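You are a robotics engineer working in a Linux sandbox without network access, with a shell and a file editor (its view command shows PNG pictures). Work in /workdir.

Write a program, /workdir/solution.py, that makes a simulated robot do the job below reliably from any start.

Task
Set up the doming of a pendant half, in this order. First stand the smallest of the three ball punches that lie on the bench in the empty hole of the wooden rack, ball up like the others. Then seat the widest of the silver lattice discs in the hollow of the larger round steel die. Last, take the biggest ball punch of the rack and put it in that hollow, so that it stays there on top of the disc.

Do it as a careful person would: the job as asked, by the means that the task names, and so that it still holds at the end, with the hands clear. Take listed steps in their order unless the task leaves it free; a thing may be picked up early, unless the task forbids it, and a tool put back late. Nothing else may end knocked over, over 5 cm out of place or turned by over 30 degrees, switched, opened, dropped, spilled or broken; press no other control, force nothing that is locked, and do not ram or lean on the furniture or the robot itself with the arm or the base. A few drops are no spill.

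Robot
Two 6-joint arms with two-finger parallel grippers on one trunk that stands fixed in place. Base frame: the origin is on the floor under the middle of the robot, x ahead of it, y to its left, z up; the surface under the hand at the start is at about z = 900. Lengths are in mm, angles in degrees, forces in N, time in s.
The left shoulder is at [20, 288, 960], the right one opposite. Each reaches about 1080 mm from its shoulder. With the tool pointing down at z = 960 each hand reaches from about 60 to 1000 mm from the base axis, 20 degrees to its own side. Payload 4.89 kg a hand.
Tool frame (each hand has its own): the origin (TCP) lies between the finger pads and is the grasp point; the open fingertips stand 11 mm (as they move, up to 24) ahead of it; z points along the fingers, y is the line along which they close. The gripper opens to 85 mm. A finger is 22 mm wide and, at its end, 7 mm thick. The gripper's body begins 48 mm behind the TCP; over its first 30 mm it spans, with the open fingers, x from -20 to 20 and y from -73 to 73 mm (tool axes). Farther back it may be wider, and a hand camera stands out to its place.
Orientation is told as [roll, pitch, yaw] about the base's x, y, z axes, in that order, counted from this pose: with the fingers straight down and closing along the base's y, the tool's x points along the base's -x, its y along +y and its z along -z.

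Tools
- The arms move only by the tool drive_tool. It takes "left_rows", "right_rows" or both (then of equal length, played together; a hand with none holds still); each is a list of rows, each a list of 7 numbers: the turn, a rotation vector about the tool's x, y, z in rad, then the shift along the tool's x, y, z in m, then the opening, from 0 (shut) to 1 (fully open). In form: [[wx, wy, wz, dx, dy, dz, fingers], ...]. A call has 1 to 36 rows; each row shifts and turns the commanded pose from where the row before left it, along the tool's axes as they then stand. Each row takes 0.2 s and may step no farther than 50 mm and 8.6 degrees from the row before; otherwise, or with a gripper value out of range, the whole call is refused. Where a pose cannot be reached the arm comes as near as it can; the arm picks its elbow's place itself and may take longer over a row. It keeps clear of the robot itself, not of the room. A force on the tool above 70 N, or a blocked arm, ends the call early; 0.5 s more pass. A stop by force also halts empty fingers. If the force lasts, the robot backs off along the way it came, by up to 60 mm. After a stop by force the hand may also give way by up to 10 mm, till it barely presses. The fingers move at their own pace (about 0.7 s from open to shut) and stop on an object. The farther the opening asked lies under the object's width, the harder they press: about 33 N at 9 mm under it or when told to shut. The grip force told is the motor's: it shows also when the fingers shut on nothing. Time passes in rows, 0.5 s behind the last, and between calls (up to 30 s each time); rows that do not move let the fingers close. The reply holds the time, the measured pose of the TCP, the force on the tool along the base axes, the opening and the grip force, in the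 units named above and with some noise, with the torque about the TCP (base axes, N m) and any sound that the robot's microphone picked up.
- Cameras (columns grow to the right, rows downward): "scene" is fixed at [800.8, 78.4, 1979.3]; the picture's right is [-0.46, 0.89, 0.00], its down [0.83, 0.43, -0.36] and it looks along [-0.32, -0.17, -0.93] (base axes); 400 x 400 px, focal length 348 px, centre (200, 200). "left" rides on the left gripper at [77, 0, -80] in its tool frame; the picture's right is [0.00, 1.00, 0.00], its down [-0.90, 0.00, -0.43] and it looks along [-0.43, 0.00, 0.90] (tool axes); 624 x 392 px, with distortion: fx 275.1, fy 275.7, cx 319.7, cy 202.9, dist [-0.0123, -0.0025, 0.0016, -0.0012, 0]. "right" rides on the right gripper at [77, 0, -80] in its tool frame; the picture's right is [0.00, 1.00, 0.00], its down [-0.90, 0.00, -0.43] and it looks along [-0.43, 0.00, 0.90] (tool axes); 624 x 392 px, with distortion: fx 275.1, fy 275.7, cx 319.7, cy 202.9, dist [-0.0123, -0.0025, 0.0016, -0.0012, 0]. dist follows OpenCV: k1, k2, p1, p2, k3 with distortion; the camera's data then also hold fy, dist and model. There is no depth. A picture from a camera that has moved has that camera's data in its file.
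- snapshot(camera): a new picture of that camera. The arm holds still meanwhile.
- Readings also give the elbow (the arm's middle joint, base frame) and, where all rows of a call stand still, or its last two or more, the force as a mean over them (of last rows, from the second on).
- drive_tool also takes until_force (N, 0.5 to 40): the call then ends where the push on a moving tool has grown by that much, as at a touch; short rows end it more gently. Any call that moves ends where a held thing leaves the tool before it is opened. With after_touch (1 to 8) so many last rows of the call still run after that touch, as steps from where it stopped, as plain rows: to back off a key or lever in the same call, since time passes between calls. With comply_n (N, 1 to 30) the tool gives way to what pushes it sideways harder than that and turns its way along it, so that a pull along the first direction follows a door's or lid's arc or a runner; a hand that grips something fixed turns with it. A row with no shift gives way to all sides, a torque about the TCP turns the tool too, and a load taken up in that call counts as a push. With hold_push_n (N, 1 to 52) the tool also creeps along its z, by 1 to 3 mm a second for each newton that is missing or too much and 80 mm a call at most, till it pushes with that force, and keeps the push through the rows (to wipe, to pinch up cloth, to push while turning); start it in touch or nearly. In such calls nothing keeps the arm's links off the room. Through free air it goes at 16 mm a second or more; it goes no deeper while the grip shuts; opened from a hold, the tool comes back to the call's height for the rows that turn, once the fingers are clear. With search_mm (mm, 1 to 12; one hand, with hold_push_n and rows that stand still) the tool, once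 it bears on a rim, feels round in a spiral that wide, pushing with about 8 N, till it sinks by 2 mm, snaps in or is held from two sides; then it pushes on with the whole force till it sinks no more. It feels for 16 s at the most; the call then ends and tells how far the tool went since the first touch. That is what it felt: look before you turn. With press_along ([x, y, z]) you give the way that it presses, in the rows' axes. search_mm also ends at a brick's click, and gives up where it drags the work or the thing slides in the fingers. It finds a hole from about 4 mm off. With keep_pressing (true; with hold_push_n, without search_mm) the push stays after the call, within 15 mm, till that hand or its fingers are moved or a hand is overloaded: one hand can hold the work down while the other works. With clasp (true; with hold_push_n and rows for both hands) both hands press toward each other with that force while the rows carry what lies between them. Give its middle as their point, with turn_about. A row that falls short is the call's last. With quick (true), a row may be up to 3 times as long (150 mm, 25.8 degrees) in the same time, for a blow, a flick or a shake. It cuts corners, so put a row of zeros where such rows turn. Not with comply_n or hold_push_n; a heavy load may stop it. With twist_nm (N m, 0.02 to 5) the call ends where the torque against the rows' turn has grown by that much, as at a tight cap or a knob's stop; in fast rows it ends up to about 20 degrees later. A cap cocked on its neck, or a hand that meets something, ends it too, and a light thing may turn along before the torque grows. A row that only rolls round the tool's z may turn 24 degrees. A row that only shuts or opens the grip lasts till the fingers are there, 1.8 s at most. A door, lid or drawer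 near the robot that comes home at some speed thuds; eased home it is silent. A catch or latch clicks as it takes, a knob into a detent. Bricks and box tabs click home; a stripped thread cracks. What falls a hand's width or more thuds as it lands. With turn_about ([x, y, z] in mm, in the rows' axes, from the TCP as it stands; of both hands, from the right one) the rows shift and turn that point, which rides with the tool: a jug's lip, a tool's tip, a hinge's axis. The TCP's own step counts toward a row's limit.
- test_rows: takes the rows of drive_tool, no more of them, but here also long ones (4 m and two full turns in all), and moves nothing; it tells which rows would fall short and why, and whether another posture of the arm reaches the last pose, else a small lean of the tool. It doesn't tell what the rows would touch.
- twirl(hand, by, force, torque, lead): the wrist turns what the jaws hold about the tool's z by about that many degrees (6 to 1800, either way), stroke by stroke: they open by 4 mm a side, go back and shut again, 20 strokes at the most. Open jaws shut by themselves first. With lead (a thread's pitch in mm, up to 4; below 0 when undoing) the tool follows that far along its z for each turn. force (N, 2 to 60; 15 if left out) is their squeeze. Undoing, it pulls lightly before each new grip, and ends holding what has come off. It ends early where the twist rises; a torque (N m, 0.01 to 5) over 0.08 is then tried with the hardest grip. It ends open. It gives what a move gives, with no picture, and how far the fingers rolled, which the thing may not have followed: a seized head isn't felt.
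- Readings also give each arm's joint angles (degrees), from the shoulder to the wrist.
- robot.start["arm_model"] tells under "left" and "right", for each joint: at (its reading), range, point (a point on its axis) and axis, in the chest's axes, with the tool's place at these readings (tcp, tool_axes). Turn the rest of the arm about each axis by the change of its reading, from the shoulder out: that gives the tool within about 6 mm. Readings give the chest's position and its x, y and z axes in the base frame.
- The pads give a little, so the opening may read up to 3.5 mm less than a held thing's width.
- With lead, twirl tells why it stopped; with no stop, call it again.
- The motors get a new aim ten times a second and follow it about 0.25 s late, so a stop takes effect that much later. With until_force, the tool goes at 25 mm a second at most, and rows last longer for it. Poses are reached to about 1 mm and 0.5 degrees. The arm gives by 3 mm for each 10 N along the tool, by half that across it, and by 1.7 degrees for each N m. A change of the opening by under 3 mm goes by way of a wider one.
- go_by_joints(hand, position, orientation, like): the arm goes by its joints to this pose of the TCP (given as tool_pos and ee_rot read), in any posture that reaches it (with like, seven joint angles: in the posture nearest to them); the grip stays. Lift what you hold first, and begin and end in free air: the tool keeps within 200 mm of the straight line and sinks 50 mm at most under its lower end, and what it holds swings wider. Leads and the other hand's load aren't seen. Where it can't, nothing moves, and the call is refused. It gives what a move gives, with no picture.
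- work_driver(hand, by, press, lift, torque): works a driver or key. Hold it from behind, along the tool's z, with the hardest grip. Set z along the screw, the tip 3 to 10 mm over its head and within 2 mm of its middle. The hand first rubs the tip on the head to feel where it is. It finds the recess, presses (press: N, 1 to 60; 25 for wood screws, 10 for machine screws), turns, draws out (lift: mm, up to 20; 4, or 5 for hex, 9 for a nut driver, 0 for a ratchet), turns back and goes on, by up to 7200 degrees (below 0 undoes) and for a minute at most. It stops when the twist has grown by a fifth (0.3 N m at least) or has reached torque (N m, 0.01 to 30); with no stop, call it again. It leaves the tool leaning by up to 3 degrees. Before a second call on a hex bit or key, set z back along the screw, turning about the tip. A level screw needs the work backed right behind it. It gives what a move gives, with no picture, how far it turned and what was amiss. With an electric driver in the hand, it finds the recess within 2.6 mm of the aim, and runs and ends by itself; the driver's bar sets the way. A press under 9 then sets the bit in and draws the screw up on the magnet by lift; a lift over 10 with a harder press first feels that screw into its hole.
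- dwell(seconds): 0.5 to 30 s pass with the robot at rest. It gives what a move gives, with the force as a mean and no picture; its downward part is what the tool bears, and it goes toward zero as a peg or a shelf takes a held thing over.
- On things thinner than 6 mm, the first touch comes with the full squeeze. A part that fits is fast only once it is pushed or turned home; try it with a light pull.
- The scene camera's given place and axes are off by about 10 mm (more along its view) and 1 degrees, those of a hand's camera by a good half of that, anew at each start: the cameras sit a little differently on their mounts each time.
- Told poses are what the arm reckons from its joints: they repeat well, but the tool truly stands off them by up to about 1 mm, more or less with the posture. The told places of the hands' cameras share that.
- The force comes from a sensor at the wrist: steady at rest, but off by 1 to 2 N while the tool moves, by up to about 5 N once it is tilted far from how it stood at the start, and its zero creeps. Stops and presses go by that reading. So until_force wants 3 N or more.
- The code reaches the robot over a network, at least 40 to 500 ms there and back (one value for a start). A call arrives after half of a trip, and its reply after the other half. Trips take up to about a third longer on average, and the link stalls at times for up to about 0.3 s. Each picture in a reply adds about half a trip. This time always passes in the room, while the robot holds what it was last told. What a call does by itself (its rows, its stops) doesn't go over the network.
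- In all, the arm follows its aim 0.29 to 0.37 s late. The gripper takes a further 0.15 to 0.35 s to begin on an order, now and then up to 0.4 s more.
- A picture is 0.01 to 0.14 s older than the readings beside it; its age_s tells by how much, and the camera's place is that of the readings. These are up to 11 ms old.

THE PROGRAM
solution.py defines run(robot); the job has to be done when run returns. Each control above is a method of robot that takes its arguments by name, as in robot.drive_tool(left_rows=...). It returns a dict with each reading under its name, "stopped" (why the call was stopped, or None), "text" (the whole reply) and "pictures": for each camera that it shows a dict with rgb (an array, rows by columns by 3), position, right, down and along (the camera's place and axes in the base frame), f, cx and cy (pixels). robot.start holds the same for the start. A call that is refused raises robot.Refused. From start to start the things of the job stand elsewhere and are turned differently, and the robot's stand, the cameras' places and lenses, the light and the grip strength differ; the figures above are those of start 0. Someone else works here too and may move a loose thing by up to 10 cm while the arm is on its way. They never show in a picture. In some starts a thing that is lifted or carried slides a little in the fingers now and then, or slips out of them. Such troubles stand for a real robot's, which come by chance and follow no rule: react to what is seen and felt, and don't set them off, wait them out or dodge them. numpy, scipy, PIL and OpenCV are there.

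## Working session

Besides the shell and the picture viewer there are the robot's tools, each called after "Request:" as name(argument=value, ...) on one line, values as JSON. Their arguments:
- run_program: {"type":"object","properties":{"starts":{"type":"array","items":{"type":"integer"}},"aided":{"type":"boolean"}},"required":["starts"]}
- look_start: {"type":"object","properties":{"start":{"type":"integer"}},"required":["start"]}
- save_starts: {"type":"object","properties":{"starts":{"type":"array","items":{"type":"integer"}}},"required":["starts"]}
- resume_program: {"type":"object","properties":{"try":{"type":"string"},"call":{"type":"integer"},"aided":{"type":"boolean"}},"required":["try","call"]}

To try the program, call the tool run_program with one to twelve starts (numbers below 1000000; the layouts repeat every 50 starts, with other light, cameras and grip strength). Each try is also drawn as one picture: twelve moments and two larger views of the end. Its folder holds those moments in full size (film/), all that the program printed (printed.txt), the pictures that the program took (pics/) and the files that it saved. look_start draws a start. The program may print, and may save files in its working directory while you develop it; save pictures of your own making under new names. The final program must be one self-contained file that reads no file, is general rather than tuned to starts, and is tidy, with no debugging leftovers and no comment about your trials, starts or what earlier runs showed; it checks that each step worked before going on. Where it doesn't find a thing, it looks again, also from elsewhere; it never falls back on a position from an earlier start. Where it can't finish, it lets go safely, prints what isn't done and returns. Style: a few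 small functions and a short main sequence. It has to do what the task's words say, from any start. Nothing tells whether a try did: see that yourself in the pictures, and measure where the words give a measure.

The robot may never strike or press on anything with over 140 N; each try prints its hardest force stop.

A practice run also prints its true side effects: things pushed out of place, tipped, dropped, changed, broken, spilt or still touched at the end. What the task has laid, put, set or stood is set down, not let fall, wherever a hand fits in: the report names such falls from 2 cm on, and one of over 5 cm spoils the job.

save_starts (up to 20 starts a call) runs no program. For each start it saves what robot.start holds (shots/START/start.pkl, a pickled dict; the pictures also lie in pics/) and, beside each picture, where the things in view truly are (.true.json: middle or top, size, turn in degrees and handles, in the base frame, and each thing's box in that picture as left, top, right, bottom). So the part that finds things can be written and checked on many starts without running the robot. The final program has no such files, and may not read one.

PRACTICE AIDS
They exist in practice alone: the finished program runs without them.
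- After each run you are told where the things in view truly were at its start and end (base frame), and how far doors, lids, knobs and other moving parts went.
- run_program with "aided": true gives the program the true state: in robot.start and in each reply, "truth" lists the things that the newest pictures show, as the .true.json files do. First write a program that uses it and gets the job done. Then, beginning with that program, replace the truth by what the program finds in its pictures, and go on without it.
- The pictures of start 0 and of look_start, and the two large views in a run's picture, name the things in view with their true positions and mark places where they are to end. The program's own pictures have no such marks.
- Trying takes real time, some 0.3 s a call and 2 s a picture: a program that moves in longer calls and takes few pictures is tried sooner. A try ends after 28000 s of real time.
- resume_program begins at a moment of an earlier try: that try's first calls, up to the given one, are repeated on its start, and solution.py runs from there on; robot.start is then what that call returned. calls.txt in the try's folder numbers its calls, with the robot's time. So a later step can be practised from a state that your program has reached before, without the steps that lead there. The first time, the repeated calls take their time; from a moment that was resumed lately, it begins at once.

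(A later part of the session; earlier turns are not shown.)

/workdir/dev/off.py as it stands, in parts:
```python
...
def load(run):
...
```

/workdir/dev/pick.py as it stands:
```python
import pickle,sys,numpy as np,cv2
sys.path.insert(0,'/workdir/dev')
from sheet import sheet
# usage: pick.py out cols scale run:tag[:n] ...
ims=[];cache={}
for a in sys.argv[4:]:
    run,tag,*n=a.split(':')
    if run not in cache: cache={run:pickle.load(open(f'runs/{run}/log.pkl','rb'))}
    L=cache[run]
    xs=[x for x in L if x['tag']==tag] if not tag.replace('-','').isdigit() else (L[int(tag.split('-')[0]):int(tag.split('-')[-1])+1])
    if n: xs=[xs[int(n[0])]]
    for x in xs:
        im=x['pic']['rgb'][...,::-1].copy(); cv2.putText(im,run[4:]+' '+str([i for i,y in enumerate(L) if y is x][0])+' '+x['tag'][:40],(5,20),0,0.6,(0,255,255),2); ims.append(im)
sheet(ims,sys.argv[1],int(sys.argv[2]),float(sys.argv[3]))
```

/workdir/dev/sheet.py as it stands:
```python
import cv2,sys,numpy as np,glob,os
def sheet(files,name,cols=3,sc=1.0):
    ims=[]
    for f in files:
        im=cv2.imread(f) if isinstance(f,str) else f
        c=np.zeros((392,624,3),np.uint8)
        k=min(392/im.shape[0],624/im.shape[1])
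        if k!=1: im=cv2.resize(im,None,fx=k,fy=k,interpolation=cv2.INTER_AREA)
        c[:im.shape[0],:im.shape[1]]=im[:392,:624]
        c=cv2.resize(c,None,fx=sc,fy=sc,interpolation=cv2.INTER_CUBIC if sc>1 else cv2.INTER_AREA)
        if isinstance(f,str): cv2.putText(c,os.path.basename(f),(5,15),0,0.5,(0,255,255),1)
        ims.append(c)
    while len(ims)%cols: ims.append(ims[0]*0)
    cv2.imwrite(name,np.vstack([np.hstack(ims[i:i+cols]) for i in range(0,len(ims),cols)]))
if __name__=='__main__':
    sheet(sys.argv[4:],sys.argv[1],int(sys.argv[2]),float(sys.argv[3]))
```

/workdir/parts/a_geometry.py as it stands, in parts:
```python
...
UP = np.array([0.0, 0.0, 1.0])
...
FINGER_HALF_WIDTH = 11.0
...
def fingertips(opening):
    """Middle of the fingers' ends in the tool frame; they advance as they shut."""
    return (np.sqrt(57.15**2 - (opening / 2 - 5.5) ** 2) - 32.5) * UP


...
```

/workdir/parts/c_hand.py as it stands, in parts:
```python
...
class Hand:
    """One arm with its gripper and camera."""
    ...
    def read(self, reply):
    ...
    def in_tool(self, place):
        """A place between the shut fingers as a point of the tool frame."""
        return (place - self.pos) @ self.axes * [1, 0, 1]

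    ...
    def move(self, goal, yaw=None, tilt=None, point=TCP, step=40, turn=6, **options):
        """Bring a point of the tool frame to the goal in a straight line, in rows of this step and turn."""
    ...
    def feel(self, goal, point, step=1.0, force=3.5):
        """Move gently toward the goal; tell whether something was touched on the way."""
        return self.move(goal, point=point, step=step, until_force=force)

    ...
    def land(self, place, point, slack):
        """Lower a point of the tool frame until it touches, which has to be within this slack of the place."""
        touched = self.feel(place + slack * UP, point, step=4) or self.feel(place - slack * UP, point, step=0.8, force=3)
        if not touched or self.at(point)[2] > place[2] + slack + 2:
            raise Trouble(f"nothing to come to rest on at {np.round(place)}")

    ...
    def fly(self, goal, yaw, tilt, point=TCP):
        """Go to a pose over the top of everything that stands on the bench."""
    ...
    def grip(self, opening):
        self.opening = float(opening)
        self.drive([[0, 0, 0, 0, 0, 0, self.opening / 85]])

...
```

```bash
cd /workdir && f(){ awk -v a=$2 -v b=$3 '$1>=a && $1<=b' runs/$1/trace.txt | sed 's/<achieve//; s/<attempt//; s/stopped in/ST/; s/the force on the tool changed.*/touch/' | cut -c1-200; }; f 018_start9 117 123; echo; f 018_start38 203 210; echo; grep "stand_small\|draw_big" runs/018_start38/trace.txt | grep -v "inspect" | tail -16 | sed 's/<achieve//; s/<attempt//; s/stopped in/ST/; s/the force on the tool changed.*/touch/' | cut -c1-210
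python - <<'E'
import pickle,numpy as np
for run,a,b in (('018_start9',29,34),('018_start38',52,64)):
  L=pickle.load(open(f'runs/{run}/log.pkl','rb'))
  for i,x in enumerate(L):
    if a<=i<=b:
      s=x['side']; r=x['r']; t=x['truth'].get('part-formed pendant half',{})
      print(i,x['call'],x['tag'][:35].ljust(35),r[s+'_tool_pos'],r[s+'_ee_rot'],{k:v for k,v in t.items() if k in('centre','tilt','yaw')})
last=None
for i,x in enumerate(L):
    t=x['truth'].get('punch rack')
    if t and t['centre']!=last: print(i,x['call'],x['tag'],t['centre'],t['yaw']); last=t['centre']
E
```

```text
118 t186.9 right move<feel<land<pick_disc n12 {'until_force': 3.5} pos [472.8, -117.7, 926.2] rot [0.0, -4.9, 0.0] F [0.9, -0.4, 0.0] w 49.9 g 0.2 
119 t189.3 right move<feel<land<pick_disc n12 {'until_force': 3} pos [472.6, -117.4, 921.6] rot [0.0, -4.9, 0.0] F [1.3, -0.2, 0.0] w 50.5 g 0.0 ST row 9 (right hand): touch
120 t190.2 right move<pick_disc<lay_disc_in_die n1  pos [472.5, -117.7, 922.5] rot [0.0, -4.9, 0.0] F [1.1, -0.4, -0.3] w 50.5 g 0.1 
121 t191.8 right grip<take<pick_disc<lay_disc_in_die n1  pos [472.5, -118.0, 923.3] rot [0.3, -5.1, 0.5] F [0.6, 0.1, -0.1] w 40.9 g 30.8 
122 t193.8 right move<rise<fly<inspect n6  pos [472.0, -118.2, 1049.1] rot [-0.1, -5.0, 0.0] F [0.9, -0.1, -0.6] w 31.6 g 0.0 
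123 t195.1 right grip<release<let_go n1  pos [472.1, -118.1, 1049.1] rot [-0.1, -5.0, 0.0] F [1.1, -0.1, -0.4] w 46.5 g 0.1 

205 t320.1 right move<feel<land<pick_disc n12 {'until_force': 3.5} pos [617.5, -448.2, 926.3] rot [-0.2, -5.1, -40.0] F [0.3, -0.1, 1.1] w 50.0 g 0.0 
206 t322.5 right move<feel<land<pick_disc n12 {'until_force': 3} pos [617.6, -448.3, 921.6] rot [0.2, -4.9, -40.0] F [0.3, -0.4, 1.8] w 50.5 g 0.1 ST row 9 (right hand): touch
207 t323.4 right move<pick_disc<lay_disc_in_die n1  pos [617.5, -448.4, 922.6] rot [0.2, -4.9, -40.0] F [0.3, -0.5, 0.6] w 50.5 g 0.0 
208 t325.4 right grip<take<pick_disc<lay_disc_in_die n1  pos [617.1, -448.2, 923.3] rot [0.2, -4.9, -40.0] F [0.3, 0.1, 0.7] w 40.5 g 31.5 
209 t327.6 right move<rise<fly<inspect n6  pos [617.1, -447.2, 1045.7] rot [-0.2, -5.3, -40.0] F [0.6, 0.1, 0.6] w 34.5 g 0.0 ST row 6 (right hand): the held thing left the tool; the commanded pose is
210 t329.1 right grip<release<let_go n1  pos [617.1, -447.4, 1045.0] rot [-0.2, -5.3, -40.0] F [0.1, 0.0, 0.6] w 49.5 g 0.2 

57 t76.4 left grip<grip_punch<pick_punch<stand_small_punch n1  pos [493.4, 81.0, 1041.8] rot [-0.1, 9.0, 0.1] F [-0.3, 0.3, 0.6] w 33.5 g 0.1 
144 t209.6 left grip<grip_punch<pick_punch<stand_small_punch n1  pos [443.5, 56.2, 1041.7] rot [0.3, 9.0, -0.2] F [0.3, -0.2, 1.2] w 32.8 g 0.1 
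163 t239.6 left move<rise<fly<stand_small_punch n2  pos [623.6, 217.7, 1095.1] rot [-0.2, 9.0, -0.2] F [-0.6, 0.0, -0.8] w 13.5 g 31.7 
164 t242.3 left move<fly<stand_small_punch n10  pos [544.5, 217.9, 1095.2] rot [-0.3, -50.3, 0.2] F [-1.7, 2.1, -5.8] w 13.5 g 32.0 
166 t248.1 left move<feel<stand_small_punch n6 {'until_force': 3.5} pos [542.9, 218.2, 1006.0] rot [0.5, -50.3, -0.4] F [-1.5, 1.8, -5.6] w 13.5 g 31.8 
167 t252.6 left move<stand_small_punch n34 {'until_force': 4} pos [543.3, 217.9, 984.7] rot [0.2, -50.5, -0.2] F [-1.9, 2.0, -5.5] w 13.5 g 32.0 ST row 20 (left hand): touch
168 t270.9 left stand_small_punch n10 {'hold_push_n': 8, 'search_mm': 6, 'press_along': [0.769451837597387, 0.0, 0.6387048376347281]} pos [545.5, 213.0, 971.0] rot [0.5, -51.3, 1.1] F [0.7, 8.3, 2.1] w 13.5 g 3
169 t272.6 left grip<release<stand_small_punch n1  pos [545.5, 213.1, 971.0] rot [0.5, -51.3, 1.2] F [-1.5, 2.4, -3.9] w 32.0 g 0.0 
170 t274.6 left move<release<stand_small_punch n6  pos [497.7, 209.6, 1005.7] rot [-0.7, -50.5, 1.6] F [-1.6, 2.4, -4.2] w 32.0 g 0.0 
284 t422.9 left grip<draw_big_punch<lay_out_big_punch n1  pos [627.6, 267.9, 1129.5] rot [-0.1, 9.0, 0.0] F [0.2, 0.5, 1.5] w 50.0 g 0.2 
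285 t425.2 left move<fly<draw_big_punch<lay_out_big_punch n7  pos [620.7, 162.1, 1031.5] rot [0.6, 49.9, 1.5] F [0.3, 1.1, 3.3] w 50.0 g 0.1 
288 t429.7 left move<feel<approach<draw_big_punch n13 {'until_force': 5} pos [574.2, 162.6, 994.2] rot [-0.2, 50.1, 1.5] F [0.3, 0.7, 2.9] w 50.0 g 0.1 
289 t431.6 left grip<take<draw_big_punch<lay_out_big_punch n1  pos [574.3, 162.6, 994.2] rot [-0.2, 50.1, 1.5] F [0.1, 0.7, 3.5] w 31.5 g 31.8 
290 t434.2 left move<feel<draw_big_punch<lay_out_big_punch n9 {'until_force': 10} pos [573.9, 162.7, 1037.7] rot [-0.2, 50.1, 1.5] F [-0.2, 0.8, 0.7] w 31.5 g 31.7 
29 109 look<inspect<close_look             [537.6, -118.5, 1033.1] [0.2, 9.0, -0.1] {'centre': [475.0, -119.0, 902.0], 'yaw': -154.0, 'tilt': 0}
30 112 look<inspect<find_disc              [474.0, -117.9, 1047.6] [0.1, -17.9, -0.1] {'centre': [475.0, -119.0, 902.0], 'yaw': -154.0, 'tilt': 0}
31 117 look<confirm<pick_disc              [472.9, -117.8, 974.7] [-0.2, -5.4, 0.0] {'centre': [475.0, -119.0, 902.0], 'yaw': -154.0, 'tilt': 0}
32 127 look<inspect<sightings              [819.8, -247.6, 1156.3] [0.3, -1.1, 0.1] {'centre': [486.0, -108.0, 902.0], 'yaw': 29.0, 'tilt': 180}
33 130 look<inspect<close_look             [836.7, -212.0, 1107.8] [-0.1, 4.1, 45.1] {'centre': [486.0, -108.0, 902.0], 'yaw': 29.0, 'tilt': 180}
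34 135 look<inspect<sightings              [820.1, -248.5, 1157.2] [-0.1, -0.9, -0.1] {'centre': [486.0, -108.0, 902.0], 'yaw': 29.0, 'tilt': 180}
52 193 look<inspect<sightings              [543.8, -229.4, 1148.8] [0.1, 8.9, -0.3] {'centre': [619.0, -450.0, 902.0], 'yaw': 149.0, 'tilt': 0}
53 196 look<inspect<close_look             [665.1, -403.9, 1033.3] [0.1, 9.0, 45.1] {'centre': [619.0, -450.0, 902.0], 'yaw': 149.0, 'tilt': 0}
54 199 look<inspect<find_disc              [617.4, -448.2, 1047.3] [0.1, -17.9, -40.1] {'centre': [619.0, -450.0, 902.0], 'yaw': 149.0, 'tilt': 0}
55 204 look<confirm<pick_disc              [617.6, -448.5, 974.5] [-0.2, -5.1, -40.0] {'centre': [619.0, -450.0, 902.0], 'yaw': 149.0, 'tilt': 0}
56 214 look<inspect<sightings              [831.1, -282.2, 1157.1] [0.3, -10.9, -44.8] {'centre': [617.0, -454.0, 902.0], 'yaw': 153.0, 'tilt': 0}
57 217 look<inspect<close_look             [852.4, -301.5, 1117.5] [0.0, -16.2, -45.2] {'centre': [617.0, -454.0, 902.0], 'yaw': 153.0, 'tilt': 0}
58 222 look<inspect<sightings              [831.9, -281.3, 1156.6] [-0.1, -11.2, -45.2] {'centre': [617.0, -454.0, 902.0], 'yaw': 153.0, 'tilt': 0}
59 225 look<inspect<close_look             [852.3, -301.2, 1117.0] [0.1, -15.5, -44.7] {'centre': [617.0, -454.0, 902.0], 'yaw': 153.0, 'tilt': 0}
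60 228 look<inspect<sightings              [661.7, -401.3, 1148.4] [-0.4, 8.9, 44.7] {'centre': [617.0, -454.0, 902.0], 'yaw': 153.0, 'tilt': 0}
61 231 look<inspect<close_look             [661.5, -407.9, 1033.0] [0.0, 9.2, 45.2] {'centre': [617.0, -454.0, 902.0], 'yaw': 153.0, 'tilt': 0}
62 234 look<inspect<find_disc              [615.6, -451.8, 1048.0] [0.2, -17.8, -40.3] {'centre': [617.0, -454.0, 902.0], 'yaw': 153.0, 'tilt': 0}
63 239 look<confirm<pick_disc              [615.8, -452.2, 974.2] [-0.1, -5.3, -39.8] {'centre': [617.0, -454.0, 902.0], 'yaw': 153.0, 'tilt': 0}
64 247 look<inspect<sightings              [831.9, -282.1, 1155.5] [0.3, -11.0, -45.0] {'centre': [835.0, -285.0, 1135.0], 'yaw': 148.0, 'tilt': 6}
0 3 calibrate [560.0, 270.0, 920.0] -90.0
46 174 look<inspect<sightings [563.0, 267.0, 920.0] -89.0
```

```bash
cd /workdir && cat > parts/probe.py <<'E'

def run(robot):
    h = Hand(robot, "right", {}); h.opening = 32.
    def say(tag):
        r = robot.dwell(seconds=0.5); h.read(r)
        t = {t['name']: t for t in robot.snapshot(camera='right')['truth']}['part-formed pendant half']
        print(tag, round(r['time'], 1), h.pos, r['right_width'], r['right_grip_force'], t['centre'], t['tilt'], t['yaw'])
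    say('gripped')
    for dz in (8, 0, 0, 20, 40, 60):
        h.move(h.pos + dz * UP, step=21); say(dz)
E
cat parts/a_geometry.py parts/b_vision.py parts/c_hand.py parts/probe.py > solution.py; sed -i 's/^        self.model = .*$/        pass/' solution.py
python dev/pick.py pics/a.png 3 0.9 018_start38:19-21 018_start34:28-33
```

```text
(no output)
```

Request:
resume_program(try="018_start9", call=121, aided=true)

```text
start 9: the program ran to its end; ended at 208 s after 20 calls; force stops 0; side effects: pendant is still touched; picture: runs/019_start9/film.png
truly, at the start (base frame, mm): small ball punch middle [380.0, 100.0, 910.0], turned -90.0 degrees; second rack hole top [510.0, 268.0, 908.0], turned -90.0 degrees; part-formed pendant half middle [475.0, -119.0, 902.0], turned -154.0 degrees; large doming die hollow top [800.0, -250.0, 943.0], turned -90.0 degrees; medium ball punch middle [510.0, 216.0, 955.0], turned -90.0 degrees; large doming die middle [800.0, -250.0, 937.0], turned -90.0 degrees; medium doming die middle [510.0, 20.0, 926.0], turned -90.0 degrees; smaller ball punch middle [510.0, 320.0, 952.0], turned -90.0 degrees; slim ball punch middle [510.0, 372.0, 951.0], turned -90.0 degrees; punch rack middle [510.0, 320.0, 920.0], turned -90.0 degrees
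truly, at the end (base frame, mm): small ball punch middle [509.0, 269.0, 953.0], turned -164.0 degrees; second rack hole top [510.0, 268.0, 908.0], turned -90.0 degrees; part-formed pendant half middle [475.0, -118.0, 1030.0], turned -150.0 degrees; large doming die hollow top [800.0, -250.0, 943.0], turned -90.0 degrees; medium ball punch middle [510.0, 216.0, 955.0], turned -90.0 degrees; large doming die middle [800.0, -250.0, 937.0], turned -90.0 degrees; medium doming die middle [510.0, 20.0, 926.0], turned -90.0 degrees; smaller ball punch middle [510.0, 320.0, 952.0], turned -90.0 degrees; slim ball punch middle [510.0, 372.0, 951.0], turned -90.0 degrees; smallest ball punch middle [510.0, 424.0, 950.0], turned -90.0 degrees; punch rack middle [510.0, 320.0, 920.0], turned -90.0 degrees; blued steel bar middle [686.0, -141.0, 907.0], turned 89.0 degrees; chain-nose pliers handle middle [686.0, -195.0, 904.0], turned to 0.0 degrees (shut 0.0, open 28.0); swage block middle [732.0, -121.0, 926.0], turned 173.0 degrees; chain-nose pliers middle [714.0, -196.0, 905.0], turned -76.0 degrees; abrasive sheet middle [742.0, 43.0, 900.0], its own corners [[602.0, 158.0, 900.0], [602.0, -72.0, 901.0], [882.0, -72.0, 901.0], [882.0, 158.0, 900.0]], 100% lying open
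truly, parts that move: kitchen scale tare button slides from 0 (shut) to 2 (open) mm: -0 at the start, -0 to -0 on the way, -0 at the end; chain-nose pliers handle turns from 0 (shut) to 28 (open) degrees: 0 at the start, 0 to 0 on the way, 0 at the end
gripped 192.9 [ 472.6 -117.9  923.3] 40.9 31.1 [475.0, -118.0, 902.0] 0 -153.0
8 195.3 [ 472.4 -117.9  931.1] 40.9 31.3 [475.0, -118.0, 910.0] 0 -153.0
0 197.6 [ 472.3 -118.   931.1] 40.9 31.5 [475.0, -118.0, 910.0] 0 -153.0
0 199.9 [ 472.3 -117.9  931.1] 40.9 30.7 [475.0, -118.0, 910.0] 0 -153.0
20 202.3 [ 472.4 -117.8  951. ] 40.9 30.6 [475.0, -118.0, 930.0] 1 -153.0
40 204.8 [ 472.1 -118.   990.9] 40.9 30.8 [474.0, -118.0, 970.0] 1 -153.0
60 207.5 [ 471.7 -118.2 1050.8] 40.3 30.7 [475.0, -118.0, 1030.0] 1 -150.0
```

View /workdir/pics/a.png

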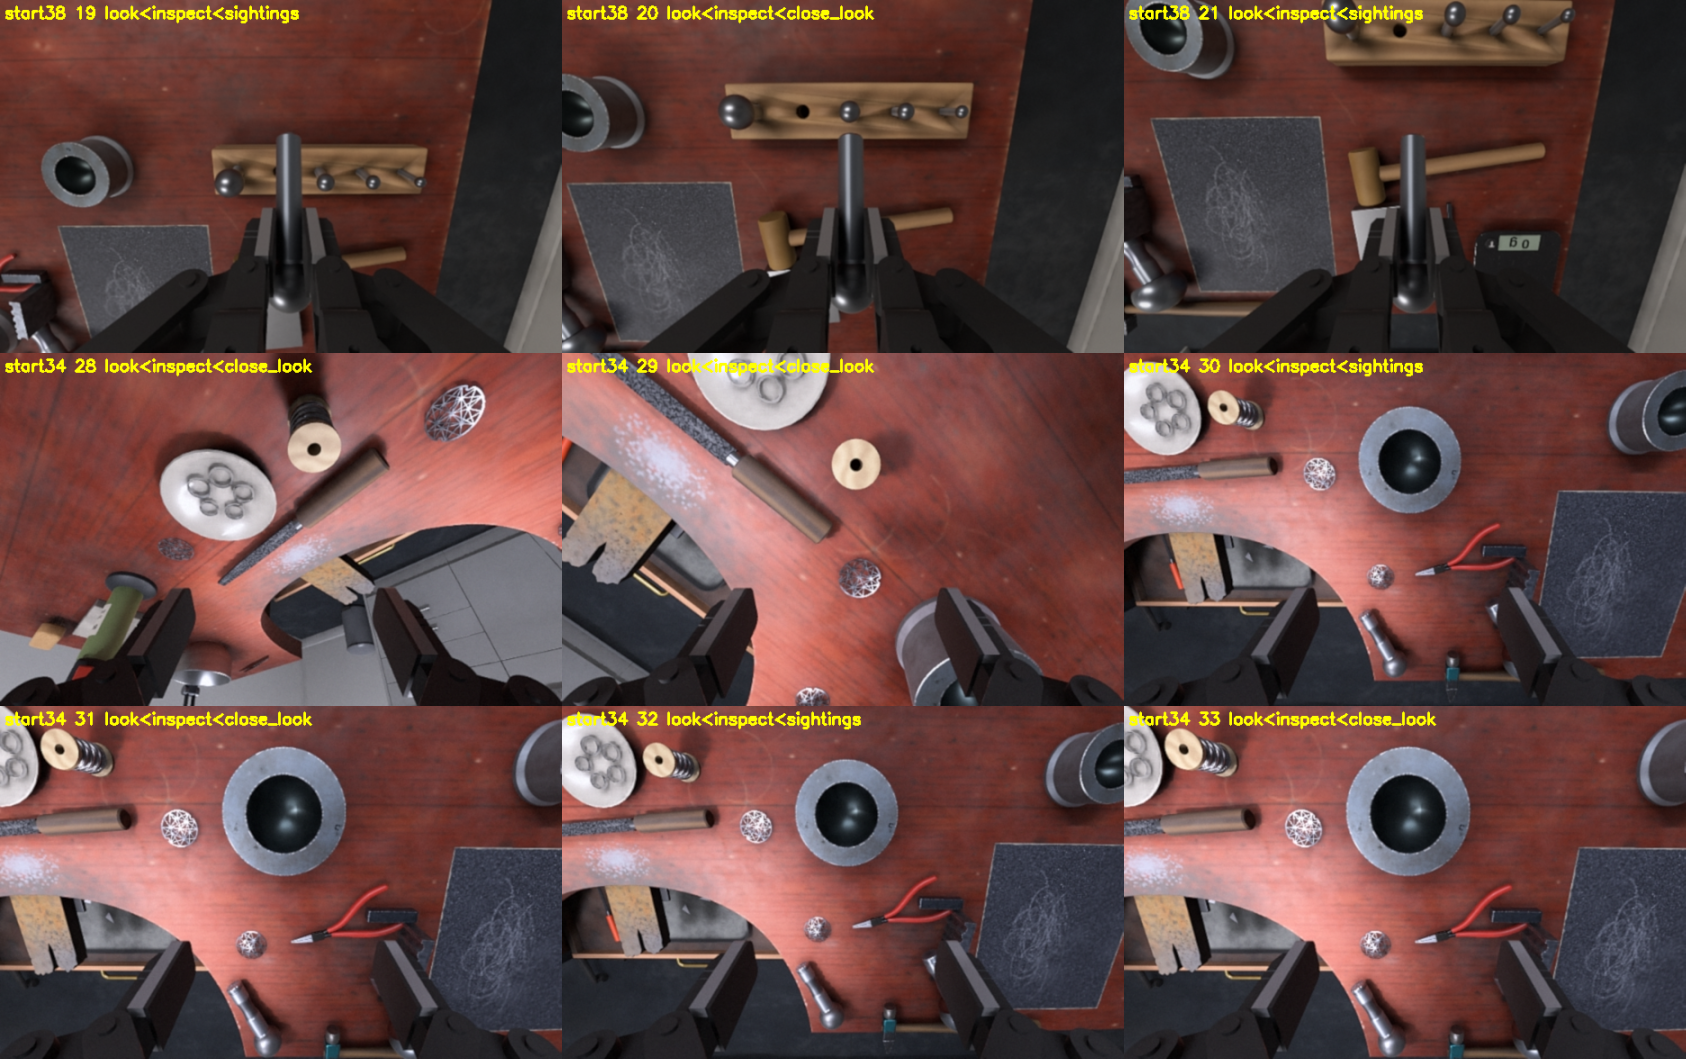

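```bash
cd /workdir && cat > parts/probe.py <<'E'

def run(robot):
    h = Hand(robot, "right", {}); h.opening = 50.
    def say(tag):
        r = robot.dwell(seconds=0.5); h.read(r)
        s = robot.snapshot(camera='right')
        t = {t['name']: t for t in s['truth']}['part-formed pendant half']
        print(tag, h.pos, round(h.tilt), r['right_force'], r['right_width'], r['right_grip_force'], t['centre'], t['tilt'], t['yaw'], r['right_joint angles'])
        return np.array(t['centre'])
    p = say('start'); foot = np.r_[p[:2], 900]
    tilt = 36
    def corner(w): return fingertips(w) + [FINGER_HALF_WIDTH, 0, 0]
    h.fly(foot + 40 * UP, 0, tilt, corner(41))
    h.land(foot - 0 * UP, corner(50), 5); say('touch')
    h.grip(32); say('gripped')
    pt = h.in_tool(foot)
    h.move(foot + 30 * UP, point=pt, step=10); say('up')
    h.move(foot + 30 * UP, 0, -64, pt); say('turned')
    h.feel(foot + 15 * UP, pt, step=0.8, force=3); say('stood')
    h.grip(55); say('open')
    h.move(h.pos + 50 * UP, step=10); say('away')
E
cat parts/a_geometry.py parts/b_vision.py parts/c_hand.py parts/probe.py > solution.py; sed -i 's/^        self.model = .*$/        pass/' solution.py
```

```text
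(no output)
```

Request:
resume_program(try="018_start9", call=123, aided=true)

```text
start 9: the program ran to its end; ended at 232 s after 26 calls; force stops 0; side effects: none; picture: runs/020_start9/film.png
truly, at the start (base frame, mm): small ball punch middle [380.0, 100.0, 910.0], turned -90.0 degrees; second rack hole top [510.0, 268.0, 908.0], turned -90.0 degrees; part-formed pendant half middle [475.0, -119.0, 902.0], turned -154.0 degrees; large doming die hollow top [800.0, -250.0, 943.0], turned -90.0 degrees; medium ball punch middle [510.0, 216.0, 955.0], turned -90.0 degrees; large doming die middle [800.0, -250.0, 937.0], turned -90.0 degrees; medium doming die middle [510.0, 20.0, 926.0], turned -90.0 degrees; smaller ball punch middle [510.0, 320.0, 952.0], turned -90.0 degrees; slim ball punch middle [510.0, 372.0, 951.0], turned -90.0 degrees; punch rack middle [510.0, 320.0, 920.0], turned -90.0 degrees
truly, at the end (base frame, mm): small ball punch middle [509.0, 269.0, 953.0], turned -164.0 degrees; second rack hole top [510.0, 268.0, 908.0], turned -90.0 degrees; part-formed pendant half middle [492.0, -121.0, 902.0], turned -34.0 degrees; large doming die hollow top [800.0, -250.0, 943.0], turned -90.0 degrees; medium ball punch middle [510.0, 216.0, 955.0], turned -90.0 degrees; large doming die middle [800.0, -250.0, 937.0], turned -90.0 degrees; medium doming die middle [510.0, 20.0, 926.0], turned -90.0 degrees; blued steel bar middle [686.0, -141.0, 907.0], turned 89.0 degrees; chain-nose pliers handle middle [686.0, -195.0, 904.0], turned to 0.0 degrees (shut 0.0, open 28.0); smaller ball punch middle [510.0, 320.0, 952.0], turned -90.0 degrees; slim ball punch middle [510.0, 372.0, 951.0], turned -90.0 degrees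; chain-nose pliers middle [714.0, -196.0, 905.0], turned -76.0 degrees; swage block middle [732.0, -121.0, 926.0], turned 173.0 degrees; smallest ball punch middle [510.0, 424.0, 950.0], turned -90.0 degrees; punch rack middle [510.0, 320.0, 920.0], turned -90.0 degrees; abrasive sheet middle [742.0, 43.0, 900.0], its own corners [[602.0, 158.0, 900.0], [602.0, -72.0, 901.0], [882.0, -72.0, 901.0], [882.0, 158.0, 900.0]], 100% lying open
truly, parts that move: chain-nose pliers handle turns from 0 (shut) to 28 (open) degrees: 0 at the start, 0 to 0 on the way, 0 at the end
start [ 472.1 -118.  1039.6] 5 [1.3, -0.2, 0.1] 46.5 0.1 [473.0, -120.0, 902.0] 0 -148.0 [22.0, 0.1, 0.0, 106.6, 111.3, 92.0, 21.9]
touch [ 469.2 -119.8  923. ] 36 [2.2, -0.2, -0.2] 50.5 0.0 [473.0, -120.0, 902.0] 0 -148.0 [28.8, 8.4, 0.0, 135.4, 176.4, 106.4, 23.9]
gripped [ 469.2 -119.9  924.4] 36 [2.6, -0.8, 1.9] 40.3 30.8 [473.0, -120.0, 902.0] 0 -147.0 [28.9, 8.2, 0.0, 135.4, 176.4, 106.6, 23.9]
up [ 469.  -119.9  952.5] 36 [2.5, -0.8, -0.6] 40.3 30.1 [473.0, -120.0, 930.0] 0 -147.0 [28.9, 4.0, 0.0, 133.7, 170.5, 106.5, 23.9]
turned [ 498.2 -119.9  929.5] -64 [0.7, 1.2, 1.2] 40.3 30.5 [477.0, -120.0, 930.0] 100 -74.0 [13.9, 44.4, 0.0, 66.3, 47.3, 77.6, 6.3]
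stood [ 496.8 -120.1  920.1] -64 [0.5, 1.5, 1.3] 40.3 30.6 [475.0, -120.0, 921.0] 100 -75.0 [13.8, 44.6, 0.0, 67.4, 48.6, 77.3, 6.4]
open [ 496.9 -120.1  920.1] -64 [0.7, 1.7, 0.8] 55.2 0.0 [492.0, -121.0, 902.0] 180 -34.0 [13.8, 44.6, 0.0, 67.4, 48.6, 77.2, 6.4]
away [ 496.8 -120.2  970.2] -64 [0.8, 1.8, 0.5] 55.2 0.0 [492.0, -121.0, 902.0] 180 -34.0 [13.8, 42.2, 0.0, 64.0, 42.8, 77.3, 6.4]
```

```bash
cd /workdir && tail -2 runs/020_start9/calls.txt; sed -i "s/    p = say('start'); foot/    h.grip(50); p = say('start'); foot/; s/, r\['right_joint angles'\])/)/" parts/probe.py; cat parts/a_geometry.py parts/b_vision.py parts/c_hand.py parts/probe.py > solution.py; sed -i 's/^        self.model = .*$/        pass/' solution.py
```

```text
148 231.5 s dwell
149 231.6 s snapshot
```

Request:
resume_program(try="020_start9", call=147, aided=true)

```text
start 9: the program ran to its end; ended at 273 s after 28 calls; force stops 0; side effects: none; picture: runs/021_start9/film.png
truly, at the start (base frame, mm): small ball punch middle [380.0, 100.0, 910.0], turned -90.0 degrees; second rack hole top [510.0, 268.0, 908.0], turned -90.0 degrees; part-formed pendant half middle [475.0, -119.0, 902.0], turned -154.0 degrees; large doming die hollow top [800.0, -250.0, 943.0], turned -90.0 degrees; medium ball punch middle [510.0, 216.0, 955.0], turned -90.0 degrees; large doming die middle [800.0, -250.0, 937.0], turned -90.0 degrees; medium doming die middle [510.0, 20.0, 926.0], turned -90.0 degrees; smaller ball punch middle [510.0, 320.0, 952.0], turned -90.0 degrees; slim ball punch middle [510.0, 372.0, 951.0], turned -90.0 degrees; punch rack middle [510.0, 320.0, 920.0], turned -90.0 degrees
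truly, at the end (base frame, mm): small ball punch middle [509.0, 269.0, 953.0], turned -164.0 degrees; second rack hole top [510.0, 268.0, 908.0], turned -90.0 degrees; part-formed pendant half middle [498.0, -125.0, 902.0], turned -30.0 degrees; large doming die hollow top [800.0, -250.0, 943.0], turned -90.0 degrees; medium ball punch middle [510.0, 216.0, 955.0], turned -90.0 degrees; large doming die middle [800.0, -250.0, 937.0], turned -90.0 degrees; medium doming die middle [510.0, 20.0, 926.0], turned -90.0 degrees; blued steel bar middle [686.0, -141.0, 907.0], turned 89.0 degrees; chain-nose pliers handle middle [686.0, -195.0, 904.0], turned to 0.0 degrees (shut 0.0, open 28.0); smaller ball punch middle [510.0, 320.0, 952.0], turned -90.0 degrees; slim ball punch middle [510.0, 372.0, 951.0], turned -90.0 degrees; chain-nose pliers middle [714.0, -196.0, 905.0], turned -76.0 degrees; swage block middle [732.0, -121.0, 926.0], turned 173.0 degrees; smallest ball punch middle [510.0, 424.0, 950.0], turned -90.0 degrees; punch rack middle [510.0, 320.0, 920.0], turned -90.0 degrees; abrasive sheet middle [742.0, 43.0, 900.0], its own corners [[602.0, 158.0, 900.0], [602.0, -72.0, 901.0], [882.0, -72.0, 901.0], [882.0, 158.0, 900.0]], 100% lying open
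truly, parts that move: chain-nose pliers handle turns from 0 (shut) to 28 (open) degrees: 0 at the start, 0 to 0 on the way, 0 at the end
start [ 497.7 -120.2  971.9] -64 [0.5, 1.5, 0.7] 50.5 0.1 [473.0, -125.0, 902.0] 0 -155.0
touch [ 469.3 -124.5  923.1] 36 [2.5, -0.3, -0.1] 50.5 0.1 [473.0, -125.0, 902.0] 0 -155.0
gripped [ 469.2 -125.   924.2] 36 [2.6, -0.7, 2.1] 40.9 30.7 [473.0, -125.0, 902.0] 0 -155.0
up [ 468.9 -124.8  952.7] 36 [2.1, -0.5, -0.8] 40.9 30.9 [473.0, -125.0, 931.0] 0 -155.0
turned [ 498.4 -124.9  929.3] -64 [0.8, 1.8, 0.5] 40.3 29.5 [477.0, -125.0, 931.0] 100 -73.0
stood [ 497.6 -124.7  920.3] -64 [0.2, 1.7, 1.3] 40.3 29.8 [477.0, -125.0, 922.0] 100 -73.0
open [ 497.6 -124.7  920.3] -64 [0.5, 1.8, 1.1] 55.2 0.1 [498.0, -125.0, 902.0] 180 -30.0
away [ 496.9 -124.8  970. ] -64 [0.7, 1.8, 0.6] 55.2 0.1 [498.0, -125.0, 902.0] 180 -30.0
```

```bash
cd /workdir && cat > parts/probe.py <<'E'

def run(robot):
    h = Hand(robot, "right", {}); h.opening = 50.
    def say(tag):
        s = robot.snapshot(camera='right')
        t = {t['name']: t for t in s['truth']}['part-formed pendant half']
        print(tag, h.pos, round(h.tilt), h.width, t['centre'], t['tilt'])
        return np.array(t['centre'])
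    def corner(w): return fingertips(w) + [FINGER_HALF_WIDTH, 0, 0]
    for k in range(4):
        h.grip(50); p = say('start'); foot = np.r_[p[:2], 900]
        h.fly(foot + 40 * UP, 0, 36, corner(41))
        h.land(foot, corner(50), 5)
        h.grip(32); say('gripped')
        pt = h.in_tool(foot)
        h.move(foot + 30 * UP, point=pt, step=10)
        h.move(foot + 30 * UP, 0, -64, pt)
        h.feel(foot + 15 * UP, pt, step=0.8, force=3); say('stood')
        h.grip(55)
        h.move(h.pos + 50 * UP, step=10)
    say('end')
E
cat parts/a_geometry.py parts/b_vision.py parts/c_hand.py parts/probe.py > solution.py; sed -i 's/^        self.model = .*$/        pass/' solution.py
```

```text
(no output)
```

Request:
resume_program(try="020_start9", call=147, aided=true)

```text
start 9: the program crashed; ended at 284 s after 25 calls; force stops 0; side effects: none; picture: runs/022_start9/film.png
truly, at the start (base frame, mm): small ball punch middle [380.0, 100.0, 910.0], turned -90.0 degrees; second rack hole top [510.0, 268.0, 908.0], turned -90.0 degrees; part-formed pendant half middle [475.0, -119.0, 902.0], turned -154.0 degrees; large doming die hollow top [800.0, -250.0, 943.0], turned -90.0 degrees; medium ball punch middle [510.0, 216.0, 955.0], turned -90.0 degrees; large doming die middle [800.0, -250.0, 937.0], turned -90.0 degrees; medium doming die middle [510.0, 20.0, 926.0], turned -90.0 degrees; smaller ball punch middle [510.0, 320.0, 952.0], turned -90.0 degrees; slim ball punch middle [510.0, 372.0, 951.0], turned -90.0 degrees; punch rack middle [510.0, 320.0, 920.0], turned -90.0 degrees
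truly, at the end (base frame, mm): small ball punch middle [509.0, 269.0, 953.0], turned -164.0 degrees; second rack hole top [510.0, 268.0, 908.0], turned -90.0 degrees; part-formed pendant half middle [498.0, -133.0, 902.0], turned -37.0 degrees; large doming die hollow top [800.0, -250.0, 943.0], turned -90.0 degrees; medium ball punch middle [510.0, 216.0, 955.0], turned -90.0 degrees; large doming die middle [800.0, -250.0, 937.0], turned -90.0 degrees; medium doming die middle [510.0, 20.0, 926.0], turned -90.0 degrees; blued steel bar middle [686.0, -141.0, 907.0], turned 89.0 degrees; chain-nose pliers handle middle [686.0, -195.0, 904.0], turned to 0.0 degrees (shut 0.0, open 28.0); smaller ball punch middle [510.0, 320.0, 952.0], turned -90.0 degrees; chain-nose pliers middle [714.0, -196.0, 905.0], turned -76.0 degrees; slim ball punch middle [510.0, 372.0, 951.0], turned -90.0 degrees; swage block middle [732.0, -121.0, 926.0], turned 173.0 degrees; smallest ball punch middle [510.0, 424.0, 950.0], turned -90.0 degrees; punch rack middle [510.0, 320.0, 920.0], turned -90.0 degrees; abrasive sheet middle [742.0, 43.0, 900.0], its own corners [[602.0, 158.0, 900.0], [602.0, -72.0, 901.0], [882.0, -72.0, 901.0], [882.0, 158.0, 900.0]], 100% lying open
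truly, parts that move: chain-nose pliers handle turns from 0 (shut) to 28 (open) degrees: 0 at the start, 0 to 0 on the way, 0 at the end
start [ 497.7 -120.2  971.9] -64 50.5 [473.0, -125.0, 902.0] 0
gripped [ 469.6 -125.3  924.5] 36 40.9 [473.0, -125.0, 902.0] 0
stood [ 497.6 -125.1  920.1] -64 40.9 [476.0, -126.0, 921.0] 100
start [ 496.9 -125.   970.2] -64 50.5 [498.0, -129.0, 902.0] 180
gripped [ 494.  -128.4  926.2] 36 34.4 [498.0, -131.0, 903.0] 178
Traceback (most recent call last):
  File "solution.py", line 516, in run
    h.move(foot + 30 * UP, point=pt, step=10)
    ~~~~~~^^^^^^^^^^^^^^^^^^^^^^^^^^^^^^^^^^^
  File "solution.py", line 419, in move
    return self.drive(rows, **options)
           ~~~~~~~~~~^^^^^^^^^^^^^^^^^
  File "solution.py", line 402, in drive
    raise Trouble(reply["stopped"])
<run_path>.Trouble: stopped in row 3 (right hand): the held thing left the tool; the commanded pose is now the measured one
```

```bash
cd /workdir && cat > parts/probe.py <<'E'

def run(robot):
    h = Hand(robot, "right", {}); h.opening = 50.
    def say(tag, quiet=False):
        s = robot.snapshot(camera='right')
        t = {t['name']: t for t in s['truth']}['part-formed pendant half']
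        if not quiet: print(tag, h.pos, round(h.tilt), h.width, t['centre'], t['tilt'])
        return np.array(t['centre']), t['tilt']
    def corner(w, t): return fingertips(w) + [np.sign(t) * FINGER_HALF_WIDTH, 0, 0]
    def flip():
        h.grip(50); p, t = say('', True); foot = np.r_[p[:2], 900]
        if t > 90: return
        h.fly(foot + 40 * UP, 0, 36, corner(41, 1)); h.land(foot, corner(50, 1), 5); h.grip(32)
        pt = h.in_tool(foot); h.move(foot + 30 * UP, point=pt, step=10); h.move(foot + 30 * UP, 0, -64, pt)
        h.feel(foot + 15 * UP, pt, step=0.8, force=3); h.grip(55); h.move(h.pos + 50 * UP, step=10)
    flip()
    for tilt, push, off in ((0, 0, 0), (0, 8, 0), (5, 8, 0), (36, 10, 0), (20, 8, 0), (-36, 8, 0)):
        h.grip(50); p, _ = say('', True); foot = np.r_[p[:2], 900]
        h.move(foot + 40 * UP, 0, tilt, corner(41, tilt)); h.land(foot, corner(50, tilt), 5)
        if push: h.move(h.pos - push * 0.2 * UP)
        h.opening = 32.; r = robot.drive_tool(right_rows=[[0] * 6 + [32 / 85]]); h.read(r); say(f'tilt {tilt} push {push} {r["right_force"]}')
        try:
            h.move(h.pos + 6 * UP); say('   lifted'); h.move(h.pos - 4 * UP)
        except Trouble: print('   lost')
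        h.grip(50); h.move(h.pos + 30 * UP)
E
cat parts/a_geometry.py parts/b_vision.py parts/c_hand.py parts/probe.py > solution.py; sed -i 's/^        self.model = .*$/        pass/' solution.py
```

```text
(no output)
```

Request:
resume_program(try="020_start9", call=147, aided=true)

```text
start 9: the program crashed; ended at 309 s after 47 calls; force stops 0; side effects: none; picture: runs/023_start9/film.png
truly, at the start (base frame, mm): small ball punch middle [380.0, 100.0, 910.0], turned -90.0 degrees; second rack hole top [510.0, 268.0, 908.0], turned -90.0 degrees; part-formed pendant half middle [475.0, -119.0, 902.0], turned -154.0 degrees; large doming die hollow top [800.0, -250.0, 943.0], turned -90.0 degrees; medium ball punch middle [510.0, 216.0, 955.0], turned -90.0 degrees; large doming die middle [800.0, -250.0, 937.0], turned -90.0 degrees; medium doming die middle [510.0, 20.0, 926.0], turned -90.0 degrees; smaller ball punch middle [510.0, 320.0, 952.0], turned -90.0 degrees; slim ball punch middle [510.0, 372.0, 951.0], turned -90.0 degrees; punch rack middle [510.0, 320.0, 920.0], turned -90.0 degrees
truly, at the end (base frame, mm): 
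truly, parts that move: chain-nose pliers handle turns from 0 (shut) to 28 (open) degrees: 0 at the start, 0 to 0 on the way, 0 at the end
tilt 0 push 0 [-0.9, -0.2, 8.2] [ 496.4 -130.1  924.6] 0 32.5 [496.0, -131.0, 902.0] 180
   lost
tilt 0 push 8 [-1.0, 0.4, 11.5] [ 496.9 -129.   924.4] 0 32.9 [496.0, -129.0, 902.0] 180
   lost
tilt 5 push 8 [-0.4, -1.1, 11.2] [ 505.6 -130.2  925.1] 5 32.9 [496.0, -129.0, 902.0] 180
   lost
Traceback (most recent call last):
  File "solution.py", line 518, in run
    h.grip(50); p, _ = say('', True); foot = np.r_[p[:2], 900]
                       ~~~^^^^^^^^^^
  File "solution.py", line 506, in say
    t = {t['name']: t for t in s['truth']}['part-formed pendant half']
        ~~~~~~~~~~~~~~~~~~~~~~~~~~~~~~~~~~^^^^^^^^^^^^^^^^^^^^^^^^^^^^
KeyError: 'part-formed pendant half'
```

```bash
cd /workdir && python - <<'E'
s=open('parts/probe.py').read()
s=s[:s.index('    flip()\n')]+'''    flip()
    for tilt, push, w in ((0, 3, 39.5), (0, 10, 38), (0, 25, 38), (36, 3, 39.5), (36, 15, 39), (-36, 15, 39)):
        h.grip(46); h.move(h.pos * [1, 1, 0] + [0, 0, 990], 0, 0); p, _ = say('', True); foot = np.r_[p[:2], 900]
        h.move(foot + 30 * UP, 0, tilt, corner(41, tilt)); h.land(foot, corner(46, tilt), 5)
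        h.move(h.pos - push * 0.3 * UP)
        h.opening = w; r = robot.drive_tool(right_rows=[[0] * 6 + [x / 85] for x in np.linspace(43, w, 8)] + [[0] * 6 + [w / 85]] * 3); h.read(r)
        print(f'tilt {tilt} push {push} w {w}', r["right_force"], r['right_width'], r['right_grip_force'], h.pos)
        try:
            z = h.pos[2]; h.move(h.pos + 14 * UP, step=3); say('   lifted'); h.move(h.pos - 9 * UP)
        except Trouble: print('   lost')
        except KeyError: print('   unseen')
        h.grip(50); h.move(h.pos + 30 * UP)
'''
open('parts/probe.py','w').write(s)
E
cat parts/a_geometry.py parts/b_vision.py parts/c_hand.py parts/probe.py > solution.py; sed -i 's/^        self.model = .*$/        pass/' solution.py
```

```text
(no output)
```

Request:
resume_program(try="020_start9", call=147, aided=true)

```text
start 9: the program crashed; ended at 325 s after 53 calls; force stops 0; side effects: none; picture: runs/024_start9/film.png
truly, at the start (base frame, mm): small ball punch middle [380.0, 100.0, 910.0], turned -90.0 degrees; second rack hole top [510.0, 268.0, 908.0], turned -90.0 degrees; part-formed pendant half middle [475.0, -119.0, 902.0], turned -154.0 degrees; large doming die hollow top [800.0, -250.0, 943.0], turned -90.0 degrees; medium ball punch middle [510.0, 216.0, 955.0], turned -90.0 degrees; large doming die middle [800.0, -250.0, 937.0], turned -90.0 degrees; medium doming die middle [510.0, 20.0, 926.0], turned -90.0 degrees; smaller ball punch middle [510.0, 320.0, 952.0], turned -90.0 degrees; slim ball punch middle [510.0, 372.0, 951.0], turned -90.0 degrees; punch rack middle [510.0, 320.0, 920.0], turned -90.0 degrees
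truly, at the end (base frame, mm): 
truly, parts that move: chain-nose pliers handle turns from 0 (shut) to 28 (open) degrees: 0 at the start, 0 to 0 on the way, 0 at the end
tilt 0 push 3 w 39.5 [0.0, 0.2, 5.3] 40.0 1.1 [ 498.4 -129.9  922.4]
   lifted [ 498.  -129.9  934. ] 0 40.0 [498.0, -130.0, 914.0] 180
tilt 0 push 10 w 38 [-1.5, -1.1, 9.6] 40.0 6.7 [ 498.7 -130.5  922.3]
   lifted [ 498.4 -130.3  932. ] 0 39.1 [498.0, -130.0, 912.0] 179
   lost
tilt 0 push 25 w 38 [-0.6, -2.9, 18.7] 40.3 6.3 [ 498.2 -128.1  922.1]
   lost
Traceback (most recent call last):
  File "solution.py", line 518, in run
    h.grip(46); h.move(h.pos * [1, 1, 0] + [0, 0, 990], 0, 0); p, _ = say('', True); foot = np.r_[p[:2], 900]
                                                                      ~~~^^^^^^^^^^
  File "solution.py", line 506, in say
    t = {t['name']: t for t in s['truth']}['part-formed pendant half']
        ~~~~~~~~~~~~~~~~~~~~~~~~~~~~~~~~~~^^^^^^^^^^^^^^^^^^^^^^^^^^^^
KeyError: 'part-formed pendant half'
```

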